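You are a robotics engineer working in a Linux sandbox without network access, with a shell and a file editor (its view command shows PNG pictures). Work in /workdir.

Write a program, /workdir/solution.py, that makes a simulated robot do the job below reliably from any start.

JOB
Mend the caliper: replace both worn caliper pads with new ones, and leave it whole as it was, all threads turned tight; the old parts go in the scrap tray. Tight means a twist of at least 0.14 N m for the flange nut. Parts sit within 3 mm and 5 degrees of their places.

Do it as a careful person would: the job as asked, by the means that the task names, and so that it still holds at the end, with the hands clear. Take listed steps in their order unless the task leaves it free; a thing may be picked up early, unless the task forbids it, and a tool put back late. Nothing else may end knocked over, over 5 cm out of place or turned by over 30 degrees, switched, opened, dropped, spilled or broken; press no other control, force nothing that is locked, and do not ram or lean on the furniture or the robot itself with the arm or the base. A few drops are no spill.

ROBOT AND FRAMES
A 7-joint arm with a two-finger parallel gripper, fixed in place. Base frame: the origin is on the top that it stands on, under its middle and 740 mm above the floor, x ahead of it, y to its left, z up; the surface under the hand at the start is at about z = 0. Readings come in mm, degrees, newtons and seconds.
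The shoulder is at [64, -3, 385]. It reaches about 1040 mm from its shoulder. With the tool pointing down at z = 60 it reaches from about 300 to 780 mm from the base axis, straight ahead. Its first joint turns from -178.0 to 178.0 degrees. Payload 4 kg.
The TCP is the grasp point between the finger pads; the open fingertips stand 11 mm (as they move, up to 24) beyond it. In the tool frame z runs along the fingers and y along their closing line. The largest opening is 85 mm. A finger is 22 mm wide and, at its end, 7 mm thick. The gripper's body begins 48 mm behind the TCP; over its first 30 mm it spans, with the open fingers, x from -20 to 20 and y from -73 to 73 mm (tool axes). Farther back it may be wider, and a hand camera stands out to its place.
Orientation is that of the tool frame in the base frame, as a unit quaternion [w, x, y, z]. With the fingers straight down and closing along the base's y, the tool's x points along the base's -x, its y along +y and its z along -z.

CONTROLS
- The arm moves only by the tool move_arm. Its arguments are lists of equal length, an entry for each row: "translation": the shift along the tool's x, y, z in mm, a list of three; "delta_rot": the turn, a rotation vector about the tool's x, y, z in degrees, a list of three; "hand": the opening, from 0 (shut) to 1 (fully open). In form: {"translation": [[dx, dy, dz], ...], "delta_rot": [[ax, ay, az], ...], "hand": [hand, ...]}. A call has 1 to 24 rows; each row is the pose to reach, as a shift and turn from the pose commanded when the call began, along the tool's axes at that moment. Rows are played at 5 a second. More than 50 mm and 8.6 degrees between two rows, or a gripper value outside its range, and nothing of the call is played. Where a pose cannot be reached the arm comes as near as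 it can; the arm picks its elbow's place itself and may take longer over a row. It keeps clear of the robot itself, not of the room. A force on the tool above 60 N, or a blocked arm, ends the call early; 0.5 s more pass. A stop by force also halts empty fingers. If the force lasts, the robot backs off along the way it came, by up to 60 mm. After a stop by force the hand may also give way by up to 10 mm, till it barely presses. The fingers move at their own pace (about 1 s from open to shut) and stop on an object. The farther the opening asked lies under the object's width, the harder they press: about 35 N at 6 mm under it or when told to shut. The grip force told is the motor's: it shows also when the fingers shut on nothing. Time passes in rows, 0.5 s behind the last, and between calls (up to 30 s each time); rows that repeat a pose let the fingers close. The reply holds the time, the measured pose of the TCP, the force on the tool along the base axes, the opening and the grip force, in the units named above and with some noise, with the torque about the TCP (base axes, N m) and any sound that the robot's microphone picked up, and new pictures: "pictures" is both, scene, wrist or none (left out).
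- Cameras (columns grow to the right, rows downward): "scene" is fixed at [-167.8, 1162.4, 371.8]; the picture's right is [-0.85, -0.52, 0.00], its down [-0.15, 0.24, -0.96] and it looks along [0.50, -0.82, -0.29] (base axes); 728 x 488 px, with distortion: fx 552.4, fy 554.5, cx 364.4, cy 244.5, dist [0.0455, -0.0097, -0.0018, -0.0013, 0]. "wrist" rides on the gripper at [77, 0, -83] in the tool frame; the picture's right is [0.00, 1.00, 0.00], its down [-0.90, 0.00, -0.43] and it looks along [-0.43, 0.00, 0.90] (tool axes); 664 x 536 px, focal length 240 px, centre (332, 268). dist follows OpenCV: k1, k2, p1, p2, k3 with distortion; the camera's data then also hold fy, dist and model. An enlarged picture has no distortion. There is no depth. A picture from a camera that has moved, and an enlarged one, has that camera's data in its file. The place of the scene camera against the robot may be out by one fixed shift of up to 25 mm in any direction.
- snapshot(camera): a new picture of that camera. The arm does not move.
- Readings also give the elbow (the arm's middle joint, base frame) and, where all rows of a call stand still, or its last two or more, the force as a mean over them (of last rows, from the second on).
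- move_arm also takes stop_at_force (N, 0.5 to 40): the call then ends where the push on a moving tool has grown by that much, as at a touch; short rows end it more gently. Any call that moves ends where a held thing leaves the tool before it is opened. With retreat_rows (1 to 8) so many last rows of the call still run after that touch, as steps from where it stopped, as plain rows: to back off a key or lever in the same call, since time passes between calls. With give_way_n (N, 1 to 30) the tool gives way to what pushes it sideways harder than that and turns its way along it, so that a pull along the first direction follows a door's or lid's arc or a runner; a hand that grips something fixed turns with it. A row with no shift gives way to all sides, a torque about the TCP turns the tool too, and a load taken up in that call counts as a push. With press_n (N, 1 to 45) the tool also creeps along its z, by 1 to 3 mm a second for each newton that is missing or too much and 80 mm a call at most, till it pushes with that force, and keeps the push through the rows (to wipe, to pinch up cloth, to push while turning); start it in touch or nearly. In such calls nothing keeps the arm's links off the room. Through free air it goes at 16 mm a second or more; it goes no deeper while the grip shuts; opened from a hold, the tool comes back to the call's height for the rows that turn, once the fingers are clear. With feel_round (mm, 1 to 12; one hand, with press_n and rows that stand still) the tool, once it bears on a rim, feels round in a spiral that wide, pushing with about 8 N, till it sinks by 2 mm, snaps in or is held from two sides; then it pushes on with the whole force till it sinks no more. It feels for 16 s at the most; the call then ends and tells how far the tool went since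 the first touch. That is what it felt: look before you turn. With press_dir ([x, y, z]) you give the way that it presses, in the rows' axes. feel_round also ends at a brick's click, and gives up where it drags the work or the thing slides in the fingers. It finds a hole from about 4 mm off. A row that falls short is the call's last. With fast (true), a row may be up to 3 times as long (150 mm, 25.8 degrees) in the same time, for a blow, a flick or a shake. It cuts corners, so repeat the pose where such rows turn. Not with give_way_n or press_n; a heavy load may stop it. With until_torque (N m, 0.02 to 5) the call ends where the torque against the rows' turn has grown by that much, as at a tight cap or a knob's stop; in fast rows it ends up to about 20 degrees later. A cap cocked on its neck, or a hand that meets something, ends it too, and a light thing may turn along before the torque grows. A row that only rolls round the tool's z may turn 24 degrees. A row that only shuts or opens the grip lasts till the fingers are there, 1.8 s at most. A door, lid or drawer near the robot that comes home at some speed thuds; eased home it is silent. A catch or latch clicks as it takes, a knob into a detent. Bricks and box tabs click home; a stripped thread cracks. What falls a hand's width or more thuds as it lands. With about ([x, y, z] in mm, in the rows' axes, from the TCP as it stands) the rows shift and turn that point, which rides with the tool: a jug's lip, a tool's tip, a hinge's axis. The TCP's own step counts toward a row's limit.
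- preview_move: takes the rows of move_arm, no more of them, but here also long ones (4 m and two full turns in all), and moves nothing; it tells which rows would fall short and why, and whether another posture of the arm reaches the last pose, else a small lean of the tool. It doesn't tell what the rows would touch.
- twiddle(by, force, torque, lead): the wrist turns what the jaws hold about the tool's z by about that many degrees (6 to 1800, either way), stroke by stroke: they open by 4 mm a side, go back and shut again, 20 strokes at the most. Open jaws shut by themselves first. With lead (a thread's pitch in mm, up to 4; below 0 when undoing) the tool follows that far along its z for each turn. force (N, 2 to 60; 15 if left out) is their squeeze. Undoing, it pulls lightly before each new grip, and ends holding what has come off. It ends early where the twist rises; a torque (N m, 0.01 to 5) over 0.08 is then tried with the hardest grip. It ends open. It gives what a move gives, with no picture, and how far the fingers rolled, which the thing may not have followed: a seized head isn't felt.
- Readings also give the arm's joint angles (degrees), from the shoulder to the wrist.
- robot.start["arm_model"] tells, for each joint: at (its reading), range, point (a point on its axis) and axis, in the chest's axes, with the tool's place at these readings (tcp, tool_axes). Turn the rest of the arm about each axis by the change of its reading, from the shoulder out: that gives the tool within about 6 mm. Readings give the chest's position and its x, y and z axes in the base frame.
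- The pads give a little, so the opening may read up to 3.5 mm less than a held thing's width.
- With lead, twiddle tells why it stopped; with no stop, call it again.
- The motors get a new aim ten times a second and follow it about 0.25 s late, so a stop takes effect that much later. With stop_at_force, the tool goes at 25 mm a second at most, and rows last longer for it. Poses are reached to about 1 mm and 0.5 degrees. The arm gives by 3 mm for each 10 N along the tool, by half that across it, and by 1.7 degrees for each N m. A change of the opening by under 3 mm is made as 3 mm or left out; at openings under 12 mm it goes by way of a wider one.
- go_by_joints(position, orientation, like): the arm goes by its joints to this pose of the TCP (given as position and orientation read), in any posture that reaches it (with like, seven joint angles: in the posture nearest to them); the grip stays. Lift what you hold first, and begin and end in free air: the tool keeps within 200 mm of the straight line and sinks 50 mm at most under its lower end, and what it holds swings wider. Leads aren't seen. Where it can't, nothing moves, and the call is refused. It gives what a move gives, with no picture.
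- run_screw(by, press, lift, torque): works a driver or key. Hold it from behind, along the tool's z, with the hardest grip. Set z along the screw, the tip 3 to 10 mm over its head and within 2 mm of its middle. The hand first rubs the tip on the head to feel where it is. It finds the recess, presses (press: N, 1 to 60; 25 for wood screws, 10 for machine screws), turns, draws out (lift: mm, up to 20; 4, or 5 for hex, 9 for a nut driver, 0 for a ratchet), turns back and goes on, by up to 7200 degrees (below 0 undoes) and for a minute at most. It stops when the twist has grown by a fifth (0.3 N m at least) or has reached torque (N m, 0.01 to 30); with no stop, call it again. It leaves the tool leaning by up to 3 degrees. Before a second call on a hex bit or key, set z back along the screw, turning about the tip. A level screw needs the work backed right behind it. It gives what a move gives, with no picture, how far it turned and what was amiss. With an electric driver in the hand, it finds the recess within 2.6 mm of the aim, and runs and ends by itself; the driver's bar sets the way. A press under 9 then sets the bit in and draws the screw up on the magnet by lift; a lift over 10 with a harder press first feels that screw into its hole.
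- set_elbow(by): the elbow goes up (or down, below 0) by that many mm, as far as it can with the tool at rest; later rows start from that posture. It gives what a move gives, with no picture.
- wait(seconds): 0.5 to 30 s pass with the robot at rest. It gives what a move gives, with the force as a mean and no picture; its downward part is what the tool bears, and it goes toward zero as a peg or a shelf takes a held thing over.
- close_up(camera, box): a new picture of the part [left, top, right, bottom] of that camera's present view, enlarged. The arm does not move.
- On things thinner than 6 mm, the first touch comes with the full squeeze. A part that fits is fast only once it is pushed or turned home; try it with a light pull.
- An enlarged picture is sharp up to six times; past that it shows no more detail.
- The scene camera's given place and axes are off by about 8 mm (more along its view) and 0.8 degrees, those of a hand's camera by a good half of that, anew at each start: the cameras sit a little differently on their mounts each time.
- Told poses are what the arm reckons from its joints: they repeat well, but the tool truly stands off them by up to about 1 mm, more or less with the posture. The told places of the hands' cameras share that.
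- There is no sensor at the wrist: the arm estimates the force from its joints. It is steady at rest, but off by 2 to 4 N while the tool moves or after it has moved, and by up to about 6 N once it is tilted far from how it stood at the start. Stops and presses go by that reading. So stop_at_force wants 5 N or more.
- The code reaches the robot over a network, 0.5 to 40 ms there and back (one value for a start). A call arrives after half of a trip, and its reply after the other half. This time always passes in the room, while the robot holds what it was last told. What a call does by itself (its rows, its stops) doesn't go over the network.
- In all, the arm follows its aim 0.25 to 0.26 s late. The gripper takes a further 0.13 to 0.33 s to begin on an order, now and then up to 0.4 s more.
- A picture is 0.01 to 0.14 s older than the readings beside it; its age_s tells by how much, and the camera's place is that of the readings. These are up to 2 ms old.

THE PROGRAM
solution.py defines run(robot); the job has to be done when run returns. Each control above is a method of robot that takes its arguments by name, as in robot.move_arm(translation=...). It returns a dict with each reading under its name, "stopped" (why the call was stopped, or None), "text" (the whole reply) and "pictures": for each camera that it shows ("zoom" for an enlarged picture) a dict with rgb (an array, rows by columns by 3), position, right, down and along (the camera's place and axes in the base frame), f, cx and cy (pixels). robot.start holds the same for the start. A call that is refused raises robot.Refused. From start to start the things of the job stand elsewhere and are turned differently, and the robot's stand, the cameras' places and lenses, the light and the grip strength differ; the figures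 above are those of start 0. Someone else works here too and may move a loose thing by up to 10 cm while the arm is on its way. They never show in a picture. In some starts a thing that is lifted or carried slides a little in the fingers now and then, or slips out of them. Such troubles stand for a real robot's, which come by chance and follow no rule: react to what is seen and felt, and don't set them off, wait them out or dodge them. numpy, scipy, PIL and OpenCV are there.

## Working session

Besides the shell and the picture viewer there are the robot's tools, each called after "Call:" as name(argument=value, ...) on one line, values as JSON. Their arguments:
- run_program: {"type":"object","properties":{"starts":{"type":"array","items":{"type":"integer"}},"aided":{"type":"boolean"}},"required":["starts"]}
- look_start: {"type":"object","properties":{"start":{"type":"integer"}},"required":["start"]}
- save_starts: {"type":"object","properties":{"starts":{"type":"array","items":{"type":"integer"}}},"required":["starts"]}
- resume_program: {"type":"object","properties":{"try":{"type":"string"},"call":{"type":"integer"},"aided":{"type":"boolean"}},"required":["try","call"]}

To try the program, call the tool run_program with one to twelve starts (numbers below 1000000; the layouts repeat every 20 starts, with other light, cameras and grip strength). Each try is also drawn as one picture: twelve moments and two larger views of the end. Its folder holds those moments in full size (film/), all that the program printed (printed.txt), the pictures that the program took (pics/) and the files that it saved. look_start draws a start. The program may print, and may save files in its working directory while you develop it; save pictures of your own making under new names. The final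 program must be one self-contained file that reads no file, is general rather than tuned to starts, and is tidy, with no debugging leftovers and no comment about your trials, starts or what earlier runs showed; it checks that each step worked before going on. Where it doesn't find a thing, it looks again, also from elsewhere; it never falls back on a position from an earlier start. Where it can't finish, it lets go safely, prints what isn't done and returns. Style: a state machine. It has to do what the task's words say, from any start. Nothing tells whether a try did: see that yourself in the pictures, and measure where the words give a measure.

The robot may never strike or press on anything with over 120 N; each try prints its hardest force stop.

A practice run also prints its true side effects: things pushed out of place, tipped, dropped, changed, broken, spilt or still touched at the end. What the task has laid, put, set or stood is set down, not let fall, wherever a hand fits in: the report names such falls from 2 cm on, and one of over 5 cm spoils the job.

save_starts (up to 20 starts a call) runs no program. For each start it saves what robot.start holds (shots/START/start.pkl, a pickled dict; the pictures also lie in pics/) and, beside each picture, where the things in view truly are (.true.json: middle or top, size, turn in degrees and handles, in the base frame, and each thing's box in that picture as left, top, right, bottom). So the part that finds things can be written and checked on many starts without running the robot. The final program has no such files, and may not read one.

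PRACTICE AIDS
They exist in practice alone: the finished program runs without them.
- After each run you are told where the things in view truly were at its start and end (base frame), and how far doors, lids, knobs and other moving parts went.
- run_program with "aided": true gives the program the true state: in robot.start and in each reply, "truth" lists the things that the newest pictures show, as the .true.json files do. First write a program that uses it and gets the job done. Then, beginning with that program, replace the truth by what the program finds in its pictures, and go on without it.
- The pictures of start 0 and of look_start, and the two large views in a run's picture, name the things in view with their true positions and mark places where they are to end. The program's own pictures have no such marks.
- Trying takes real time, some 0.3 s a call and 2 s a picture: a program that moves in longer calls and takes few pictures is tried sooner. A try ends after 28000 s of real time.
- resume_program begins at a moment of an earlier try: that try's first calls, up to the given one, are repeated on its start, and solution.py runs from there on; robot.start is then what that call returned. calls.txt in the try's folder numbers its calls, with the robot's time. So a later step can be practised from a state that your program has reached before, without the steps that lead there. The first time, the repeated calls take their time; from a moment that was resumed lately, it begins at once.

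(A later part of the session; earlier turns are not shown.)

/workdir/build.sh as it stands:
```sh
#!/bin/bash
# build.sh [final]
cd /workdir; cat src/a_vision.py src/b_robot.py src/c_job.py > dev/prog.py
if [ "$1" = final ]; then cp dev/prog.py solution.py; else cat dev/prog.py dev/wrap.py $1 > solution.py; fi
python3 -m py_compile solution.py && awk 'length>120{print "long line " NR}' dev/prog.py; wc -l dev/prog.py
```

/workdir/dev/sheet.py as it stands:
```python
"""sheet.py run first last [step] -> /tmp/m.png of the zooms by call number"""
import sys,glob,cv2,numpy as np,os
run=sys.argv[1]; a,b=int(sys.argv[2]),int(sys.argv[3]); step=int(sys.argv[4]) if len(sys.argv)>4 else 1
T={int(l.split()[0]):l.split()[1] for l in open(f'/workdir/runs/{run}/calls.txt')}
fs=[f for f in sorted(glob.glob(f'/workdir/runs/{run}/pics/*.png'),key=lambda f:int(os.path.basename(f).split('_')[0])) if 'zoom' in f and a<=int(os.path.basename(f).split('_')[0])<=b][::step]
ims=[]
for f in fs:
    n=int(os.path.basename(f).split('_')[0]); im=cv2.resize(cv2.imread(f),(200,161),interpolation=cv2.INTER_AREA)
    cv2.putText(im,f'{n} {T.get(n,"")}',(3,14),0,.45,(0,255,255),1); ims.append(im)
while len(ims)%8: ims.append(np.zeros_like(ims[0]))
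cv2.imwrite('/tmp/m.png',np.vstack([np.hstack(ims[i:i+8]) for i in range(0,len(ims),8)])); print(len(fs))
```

```bash
cd /workdir && ./build.sh final && cmp solution.py /tmp/solution_070.py && cmp solution.py runs/070_start1039/solution.py && echo same
```

```text
1540 dev/prog.py
same
```

Call:
run_program(starts=[1040,1041,1042,1043,1044,1045,1046,1047,1048,1049])

```text
start 1040: the program ran to its end; ended at 1072 s after 487 calls; force stops 0; side effects: none; picture: runs/074_start1040/film.png
truly, at the start (base frame, mm): pad retainer middle [275.0, 480.0, 92.0], turned -90.0 degrees; new caliper pad middle [235.0, 250.0, 45.0], turned -90.0 degrees; new caliper pad middle [310.0, 250.0, 45.0], turned -90.0 degrees; flange nut middle [275.0, 550.0, 104.0], turned -90.0 degrees; flange nut middle [275.0, 410.0, 104.0], turned -90.0 degrees; worn caliper pad middle [256.0, 480.0, 73.0], turned -90.0 degrees; worn caliper pad middle [294.0, 480.0, 73.0], turned 90.0 degrees; scrap top [275.0, 730.0, 16.0], turned -90.0 degrees; brake caliper middle [275.0, 480.0, 63.0], turned -90.0 degrees; caliper board middle [305.0, 480.0, 13.0], turned -90.0 degrees
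truly, at the end (base frame, mm): pad retainer middle [276.0, 480.0, 92.0], turned -90.0 degrees; new caliper pad middle [261.0, 480.0, 73.0], turned -90.0 degrees; new caliper pad middle [291.0, 480.0, 73.0], turned 90.0 degrees; flange nut middle [276.0, 550.0, 104.0], turned 37.0 degrees; flange nut middle [275.0, 410.0, 104.0], turned 35.0 degrees; worn caliper pad middle [275.0, 770.0, 20.0], turned 180.0 degrees; worn caliper pad middle [275.0, 696.0, 20.0], turned 0.0 degrees; scrap top [275.0, 730.0, 16.0], turned -90.0 degrees; brake caliper middle [276.0, 480.0, 63.0], turned -90.0 degrees; caliper board middle [305.0, 480.0, 13.0], turned -90.0 degrees; caliper leaflet middle [567.0, 472.0, 133.0], turned -90.0 degrees; scrap tray middle [275.0, 730.0, 27.0], turned -90.0 degrees

start 1041: the program ran to its end; ended at 954 s after 475 calls; force stops 0; side effects: none; picture: runs/074_start1041/film.png
truly, at the start (base frame, mm): pad retainer middle [275.0, 430.0, 92.0], turned -90.0 degrees; new caliper pad middle [235.0, 200.0, 45.0], turned -90.0 degrees; new caliper pad middle [310.0, 200.0, 45.0], turned -90.0 degrees; flange nut middle [275.0, 500.0, 104.0], turned -90.0 degrees; flange nut middle [275.0, 360.0, 104.0], turned -90.0 degrees; worn caliper pad middle [256.0, 430.0, 73.0], turned -90.0 degrees; worn caliper pad middle [294.0, 430.0, 73.0], turned 90.0 degrees; scrap top [275.0, 680.0, 16.0], turned -90.0 degrees; caliper leaflet middle [568.0, 365.0, 133.0], turned -90.0 degrees; blue shorts middle [296.0, -74.0, 33.0], its own corners (two of the hem, then the upper outer ends) [[287.0, -126.0, 1.0], [404.0, -121.0, 1.0], [418.0, -13.0, 3.0], [269.0, 14.0, 3.0]], the middle of its top edge [374.0, -57.0, 1.0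], 18% lying open; brake caliper middle [275.0, 430.0, 63.0], turned -90.0 degrees
truly, at the end (base frame, mm): pad retainer middle [275.0, 431.0, 92.0], turned -90.0 degrees; new caliper pad middle [260.0, 431.0, 73.0], turned -90.0 degrees; new caliper pad middle [290.0, 431.0, 73.0], turned 90.0 degrees; flange nut middle [275.0, 500.0, 104.0], turned 36.0 degrees; flange nut middle [275.0, 360.0, 104.0], turned -25.0 degrees; worn caliper pad middle [274.0, 725.0, 20.0], turned 179.0 degrees; worn caliper pad middle [274.0, 647.0, 20.0], turned 0.0 degrees; scrap top [275.0, 680.0, 16.0], turned -90.0 degrees; brake caliper middle [275.0, 430.0, 63.0], turned -90.0 degrees; caliper board middle [305.0, 430.0, 13.0], turned -90.0 degrees; caliper leaflet middle [568.0, 365.0, 133.0], turned -90.0 degrees; scrap tray middle [275.0, 680.0, 27.0], turned -90.0 degrees

start 1042: the program ran to its end; ended at 971 s after 476 calls; force stops 0; side effects: none; picture: runs/074_start1042/film.png
truly, at the start (base frame, mm): pad retainer middle [275.0, 430.0, 92.0], turned -90.0 degrees; new caliper pad middle [235.0, 200.0, 45.0], turned -90.0 degrees; new caliper pad middle [310.0, 200.0, 45.0], turned -90.0 degrees; flange nut middle [275.0, 500.0, 104.0], turned -90.0 degrees; flange nut middle [275.0, 360.0, 104.0], turned -90.0 degrees; worn caliper pad middle [256.0, 430.0, 73.0], turned -90.0 degrees; worn caliper pad middle [294.0, 430.0, 73.0], turned 90.0 degrees; scrap top [275.0, 680.0, 16.0], turned -90.0 degrees; caliper leaflet middle [580.0, 430.0, 133.0], turned -90.0 degrees
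truly, at the end (base frame, mm): pad retainer middle [275.0, 430.0, 92.0], turned -91.0 degrees; new caliper pad middle [260.0, 431.0, 73.0], turned -90.0 degrees; new caliper pad middle [290.0, 431.0, 73.0], turned 90.0 degrees; flange nut middle [275.0, 500.0, 104.0], turned 34.0 degrees; flange nut middle [275.0, 360.0, 104.0], turned -148.0 degrees; worn caliper pad middle [275.0, 723.0, 20.0], turned -180.0 degrees; worn caliper pad middle [275.0, 648.0, 20.0], turned 0.0 degrees; scrap top [275.0, 680.0, 16.0], turned -90.0 degrees; brake caliper middle [275.0, 430.0, 63.0], turned -90.0 degrees; caliper board middle [305.0, 430.0, 13.0], turned -90.0 degrees; caliper leaflet middle [580.0, 430.0, 133.0], turned -90.0 degrees; scrap tray middle [275.0, 680.0, 27.0], turned -90.0 degrees

start 1043: the program ran to its end; ended at 969 s after 482 calls; force stops 0; side effects: none; picture: runs/074_start1043/film.png
truly, at the start (base frame, mm): pad retainer middle [225.0, 480.0, 92.0], turned -90.0 degrees; new caliper pad middle [185.0, 250.0, 45.0], turned -90.0 degrees; new caliper pad middle [260.0, 250.0, 45.0], turned -90.0 degrees; flange nut middle [225.0, 550.0, 104.0], turned -90.0 degrees; flange nut middle [225.0, 410.0, 104.0], turned -90.0 degrees; worn caliper pad middle [206.0, 480.0, 73.0], turned -90.0 degrees; worn caliper pad middle [244.0, 480.0, 73.0], turned 90.0 degrees; scrap top [225.0, 730.0, 16.0], turned -90.0 degrees; brake caliper middle [225.0, 480.0, 63.0], turned -90.0 degrees; caliper board middle [255.0, 480.0, 13.0], turned -90.0 degrees; scrap tray middle [225.0, 730.0, 27.0], turned -90.0 degrees
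truly, at the end (base frame, mm): pad retainer middle [226.0, 480.0, 92.0], turned -90.0 degrees; new caliper pad middle [240.0, 479.0, 73.0], turned 90.0 degrees; new caliper pad middle [210.0, 479.0, 73.0], turned -90.0 degrees; flange nut middle [225.0, 550.0, 104.0], turned 37.0 degrees; flange nut middle [225.0, 410.0, 104.0], turned 37.0 degrees; worn caliper pad middle [226.0, 772.0, 20.0], turned 180.0 degrees; worn caliper pad middle [225.0, 699.0, 20.0], turned 0.0 degrees; scrap top [225.0, 730.0, 16.0], turned -90.0 degrees; brake caliper middle [225.0, 480.0, 63.0], turned -90.0 degrees; caliper board middle [255.0, 480.0, 13.0], turned -90.0 degrees; caliper leaflet middle [520.0, 526.0, 133.0], turned -93.0 degrees; scrap tray middle [225.0, 730.0, 27.0], turned -90.0 degrees

start 1044: the program ran to its end; ended at 966 s after 472 calls; force stops 0; side effects: none; picture: runs/074_start1044/film.png
truly, at the start (base frame, mm): pad retainer middle [225.0, 530.0, 92.0], turned -90.0 degrees; new caliper pad middle [186.0, 300.0, 45.0], turned -90.0 degrees; new caliper pad middle [261.0, 300.0, 45.0], turned -90.0 degrees; flange nut middle [225.0, 600.0, 104.0], turned -90.0 degrees; flange nut middle [225.0, 460.0, 104.0], turned -90.0 degrees; worn caliper pad middle [206.0, 530.0, 73.0], turned -90.0 degrees; worn caliper pad middle [244.0, 530.0, 73.0], turned 90.0 degrees; scrap top [225.0, 780.0, 16.0], turned -90.0 degrees; caliper leaflet middle [529.0, 534.0, 133.0], turned -90.0 degrees; brake caliper middle [225.0, 530.0, 63.0], turned -90.0 degrees; caliper board middle [255.0, 530.0, 13.0], turned -90.0 degrees
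truly, at the end (base frame, mm): pad retainer middle [225.0, 531.0, 92.0], turned -90.0 degrees; new caliper pad middle [210.0, 530.0, 73.0], turned -90.0 degrees; new caliper pad middle [240.0, 530.0, 73.0], turned 90.0 degrees; flange nut middle [225.0, 600.0, 104.0], turned 38.0 degrees; flange nut middle [225.0, 460.0, 104.0], turned 38.0 degrees; worn caliper pad middle [225.0, 821.0, 20.0], turned 180.0 degrees; worn caliper pad middle [225.0, 747.0, 20.0], turned 0.0 degrees; scrap top [225.0, 780.0, 16.0], turned -90.0 degrees; brake caliper middle [225.0, 530.0, 63.0], turned -90.0 degrees; caliper board middle [255.0, 530.0, 13.0], turned -90.0 degrees; caliper leaflet middle [529.0, 534.0, 133.0], turned -90.0 degrees; scrap tray middle [225.0, 780.0, 27.0], turned -90.0 degrees

start 1045: the program ran to its end; ended at 1038 s after 482 calls; force stops 0; side effects: none; picture: runs/074_start1045/film.png
truly, at the start (base frame, mm): pad retainer middle [275.0, 430.0, 92.0], turned -90.0 degrees; new caliper pad middle [235.0, 200.0, 45.0], turned -90.0 degrees; new caliper pad middle [310.0, 200.0, 45.0], turned -90.0 degrees; flange nut middle [275.0, 500.0, 104.0], turned -90.0 degrees; flange nut middle [275.0, 360.0, 104.0], turned -90.0 degrees; worn caliper pad middle [256.0, 430.0, 73.0], turned -90.0 degrees; worn caliper pad middle [294.0, 430.0, 73.0], turned 90.0 degrees; scrap top [275.0, 680.0, 16.0], turned -90.0 degrees; caliper leaflet middle [566.0, 361.0, 133.0], turned -92.0 degrees; brake caliper middle [275.0, 430.0, 63.0], turned -90.0 degrees
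truly, at the end (base frame, mm): pad retainer middle [276.0, 431.0, 92.0], turned -90.0 degrees; new caliper pad middle [260.0, 432.0, 73.0], turned -90.0 degrees; new caliper pad middle [290.0, 431.0, 73.0], turned 90.0 degrees; flange nut middle [275.0, 501.0, 104.0], turned 42.0 degrees; flange nut middle [275.0, 361.0, 104.0], turned -137.0 degrees; worn caliper pad middle [275.0, 722.0, 20.0], turned 180.0 degrees; worn caliper pad middle [274.0, 649.0, 20.0], turned 1.0 degrees; scrap top [275.0, 680.0, 16.0], turned -90.0 degrees; brake caliper middle [275.0, 431.0, 63.0], turned -90.0 degrees; caliper board middle [305.0, 430.0, 13.0], turned -90.0 degrees; caliper leaflet middle [566.0, 361.0, 133.0], turned -92.0 degrees; scrap tray middle [275.0, 680.0, 27.0], turned -90.0 degrees

start 1046: the program ran to its end; ended at 1356 s after 577 calls; force stops 0; side effects: none; picture: runs/074_start1046/film.png
truly, at the start (base frame, mm): pad retainer middle [225.0, 480.0, 92.0], turned -90.0 degrees; new caliper pad middle [185.0, 250.0, 45.0], turned -90.0 degrees; new caliper pad middle [260.0, 250.0, 45.0], turned -90.0 degrees; flange nut middle [225.0, 550.0, 104.0], turned -90.0 degrees; flange nut middle [225.0, 410.0, 104.0], turned -90.0 degrees; worn caliper pad middle [206.0, 480.0, 73.0], turned -90.0 degrees; worn caliper pad middle [244.0, 480.0, 73.0], turned 90.0 degrees; scrap top [225.0, 730.0, 16.0], turned -90.0 degrees; brake caliper middle [225.0, 480.0, 63.0], turned -90.0 degrees; caliper board middle [255.0, 480.0, 13.0], turned -90.0 degrees
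truly, at the end (base frame, mm): pad retainer middle [225.0, 481.0, 92.0], turned -90.0 degrees; new caliper pad middle [210.0, 481.0, 73.0], turned -90.0 degrees; new caliper pad middle [240.0, 481.0, 73.0], turned 90.0 degrees; flange nut middle [225.0, 551.0, 104.0], turned 36.0 degrees; flange nut middle [225.0, 411.0, 104.0], turned 35.0 degrees; worn caliper pad middle [226.0, 771.0, 20.0], turned 180.0 degrees; worn caliper pad middle [225.0, 699.0, 20.0], turned 0.0 degrees; scrap top [225.0, 731.0, 16.0], turned -90.0 degrees; brake caliper middle [225.0, 481.0, 63.0], turned -90.0 degrees; caliper board middle [255.0, 480.0, 13.0], turned -90.0 degrees; caliper leaflet middle [518.0, 496.0, 133.0], turned -87.0 degrees; scrap tray middle [225.0, 731.0, 27.0], turned -90.0 degrees
INSTALL: stopped in row 12: the held thing left the tool; the commanded pose is now the measured one
INSTALL: stopped in row 5: the held thing left the tool; the commanded pose is now the measured one
PARK: stopped in row 5: the held thing left the tool; the commanded pose is now the measured one
INSTALL: stopped in row 4: the held thing left the tool; the commanded pose is now the measured one

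start 1047: the program ran to its end; ended at 974 s after 482 calls; force stops 0; side effects: none; picture: runs/074_start1047/film.png
truly, at the start (base frame, mm): pad retainer middle [275.0, 480.0, 92.0], turned -90.0 degrees; new caliper pad middle [235.0, 250.0, 45.0], turned -90.0 degrees; new caliper pad middle [310.0, 250.0, 45.0], turned -90.0 degrees; flange nut middle [275.0, 550.0, 104.0], turned -90.0 degrees; flange nut middle [275.0, 410.0, 104.0], turned -90.0 degrees; worn caliper pad middle [256.0, 480.0, 73.0], turned -90.0 degrees; worn caliper pad middle [294.0, 480.0, 73.0], turned 90.0 degrees; scrap top [275.0, 730.0, 16.0], turned -90.0 degrees; brake caliper middle [275.0, 480.0, 63.0], turned -90.0 degrees; caliper board middle [305.0, 480.0, 13.0], turned -90.0 degrees
truly, at the end (base frame, mm): pad retainer middle [276.0, 481.0, 92.0], turned -90.0 degrees; new caliper pad middle [260.0, 480.0, 73.0], turned -90.0 degrees; new caliper pad middle [290.0, 481.0, 73.0], turned 90.0 degrees; flange nut middle [275.0, 550.0, 104.0], turned 35.0 degrees; flange nut middle [275.0, 410.0, 104.0], turned 35.0 degrees; worn caliper pad middle [276.0, 774.0, 20.0], turned -180.0 degrees; worn caliper pad middle [276.0, 699.0, 20.0], turned 0.0 degrees; scrap top [275.0, 730.0, 16.0], turned -90.0 degrees; brake caliper middle [275.0, 480.0, 63.0], turned -90.0 degrees; caliper board middle [305.0, 480.0, 13.0], turned -90.0 degrees; caliper leaflet middle [570.0, 447.0, 133.0], turned -88.0 degrees; scrap tray middle [275.0, 730.0, 27.0], turned -90.0 degrees

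start 1048: the program ran to its end; ended at 974 s after 473 calls; force stops 0; side effects: none; picture: runs/074_start1048/film.png
truly, at the start (base frame, mm): pad retainer middle [275.0, 530.0, 92.0], turned -90.0 degrees; new caliper pad middle [235.0, 300.0, 45.0], turned -90.0 degrees; new caliper pad middle [310.0, 300.0, 45.0], turned -90.0 degrees; flange nut middle [275.0, 600.0, 104.0], turned -90.0 degrees; flange nut middle [275.0, 460.0, 104.0], turned -90.0 degrees; worn caliper pad middle [256.0, 530.0, 73.0], turned -90.0 degrees; worn caliper pad middle [294.0, 530.0, 73.0], turned 90.0 degrees; scrap top [275.0, 780.0, 16.0], turned -90.0 degrees
truly, at the end (base frame, mm): pad retainer middle [275.0, 531.0, 92.0], turned -90.0 degrees; new caliper pad middle [260.0, 531.0, 73.0], turned -90.0 degrees; new caliper pad middle [290.0, 531.0, 73.0], turned 90.0 degrees; flange nut middle [275.0, 600.0, 104.0], turned 40.0 degrees; flange nut middle [275.0, 460.0, 104.0], turned 38.0 degrees; worn caliper pad middle [274.0, 821.0, 20.0], turned 180.0 degrees; worn caliper pad middle [274.0, 747.0, 20.0], turned 0.0 degrees; scrap top [275.0, 780.0, 16.0], turned -90.0 degrees; brake caliper middle [275.0, 530.0, 63.0], turned -90.0 degrees; caliper board middle [305.0, 530.0, 13.0], turned -90.0 degrees; caliper leaflet middle [579.0, 530.0, 133.0], turned -90.0 degrees; scrap tray middle [275.0, 780.0, 27.0], turned -90.0 degrees

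start 1049: the program ran to its end; ended at 991 s after 485 calls; force stops 0; side effects: none; picture: runs/074_start1049/film.png
truly, at the start (base frame, mm): pad retainer middle [275.0, 480.0, 92.0], turned -90.0 degrees; new caliper pad middle [236.0, 250.0, 45.0], turned -90.0 degrees; new caliper pad middle [311.0, 250.0, 45.0], turned -90.0 degrees; flange nut middle [275.0, 550.0, 104.0], turned -90.0 degrees; flange nut middle [275.0, 410.0, 104.0], turned -90.0 degrees; worn caliper pad middle [256.0, 480.0, 73.0], turned -90.0 degrees; worn caliper pad middle [294.0, 480.0, 73.0], turned 90.0 degrees; scrap top [275.0, 730.0, 16.0], turned -90.0 degrees; brake caliper middle [275.0, 480.0, 63.0], turned -90.0 degrees
truly, at the end (base frame, mm): pad retainer middle [275.0, 481.0, 92.0], turned -90.0 degrees; new caliper pad middle [260.0, 481.0, 73.0], turned -90.0 degrees; new caliper pad middle [290.0, 481.0, 73.0], turned 90.0 degrees; flange nut middle [275.0, 551.0, 104.0], turned 33.0 degrees; flange nut middle [275.0, 411.0, 104.0], turned 32.0 degrees; worn caliper pad middle [276.0, 772.0, 20.0], turned 180.0 degrees; worn caliper pad middle [275.0, 697.0, 20.0], turned 0.0 degrees; scrap top [275.0, 730.0, 16.0], turned -90.0 degrees; brake caliper middle [275.0, 481.0, 63.0], turned -90.0 degrees; caliper board middle [305.0, 480.0, 13.0], turned -90.0 degrees; caliper leaflet middle [568.0, 470.0, 133.0], turned -90.0 degrees; scrap tray middle [275.0, 730.0, 27.0], turned -90.0 degrees
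```

```bash
cd /workdir && python3 dev/sheet.py 074_start1046 255 500 && python3 - <<'E'
import cv2,numpy as np
ims=[]
for s in range(1040,1050):
    im=cv2.imread(f'/workdir/runs/074_start{s}/film.png')[400:600,960:1280].copy()
    cv2.putText(im,str(s),(250,190),0,.6,(0,255,255),2); ims.append(im)
cv2.imwrite('/tmp/ends.png',np.vstack([np.hstack(ims[:5]),np.hstack(ims[5:])]))
E
wc -c runs/074_*/printed.txt
```

```text
39
  0 runs/074_start1040/printed.txt
  0 runs/074_start1041/printed.txt
  0 runs/074_start1042/printed.txt
  0 runs/074_start1043/printed.txt
  0 runs/074_start1044/printed.txt
  0 runs/074_start1045/printed.txt
398 runs/074_start1046/printed.txt
  0 runs/074_start1047/printed.txt
  0 runs/074_start1048/printed.txt
  0 runs/074_start1049/printed.txt
398 total
```

View /tmp/m.png

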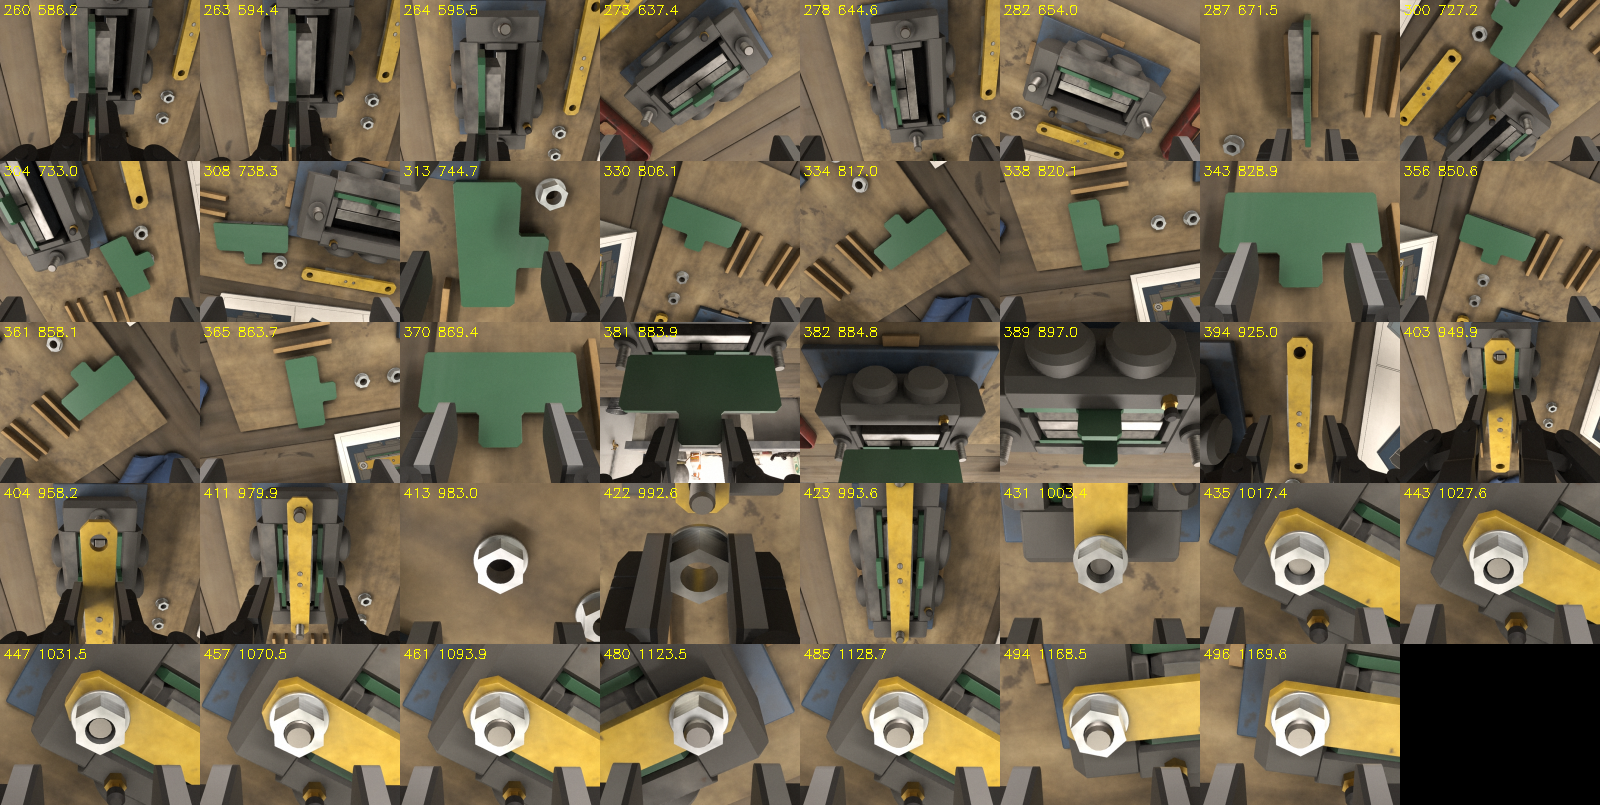

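View /tmp/ends.png

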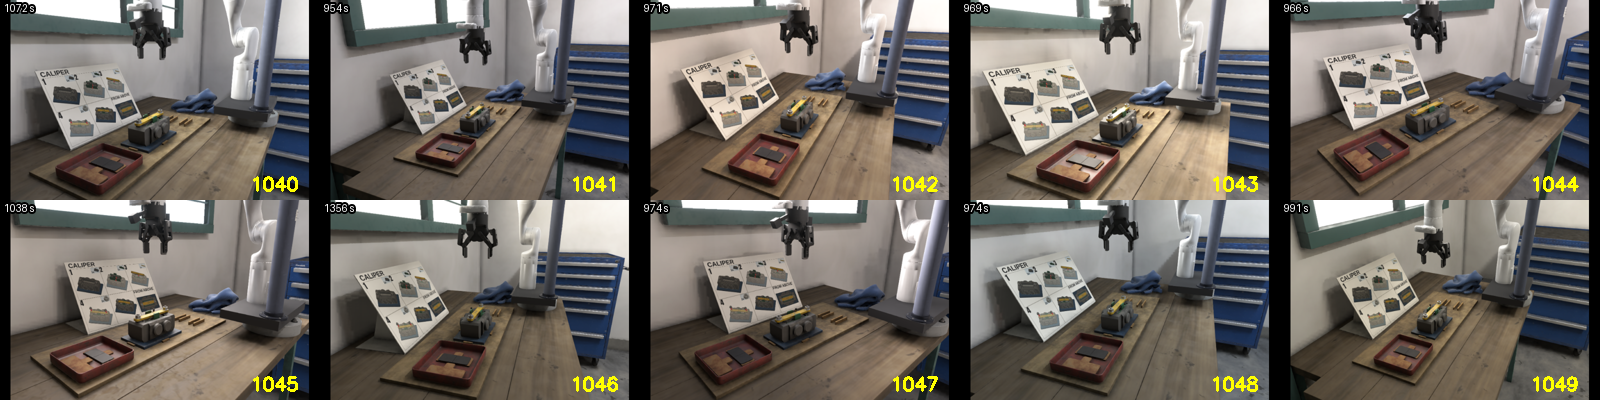

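```bash
cd /workdir && cmp solution.py runs/074_start1049/solution.py && cmp solution.py runs/070_start1030/solution.py && echo "final file = the one tried" && grep -cE "truth|open\(|pickle|_log" solution.py; tail -3 solution.py
```

```text
final file = the one tried
0

def run(robot):
    Job(robot).run()
```

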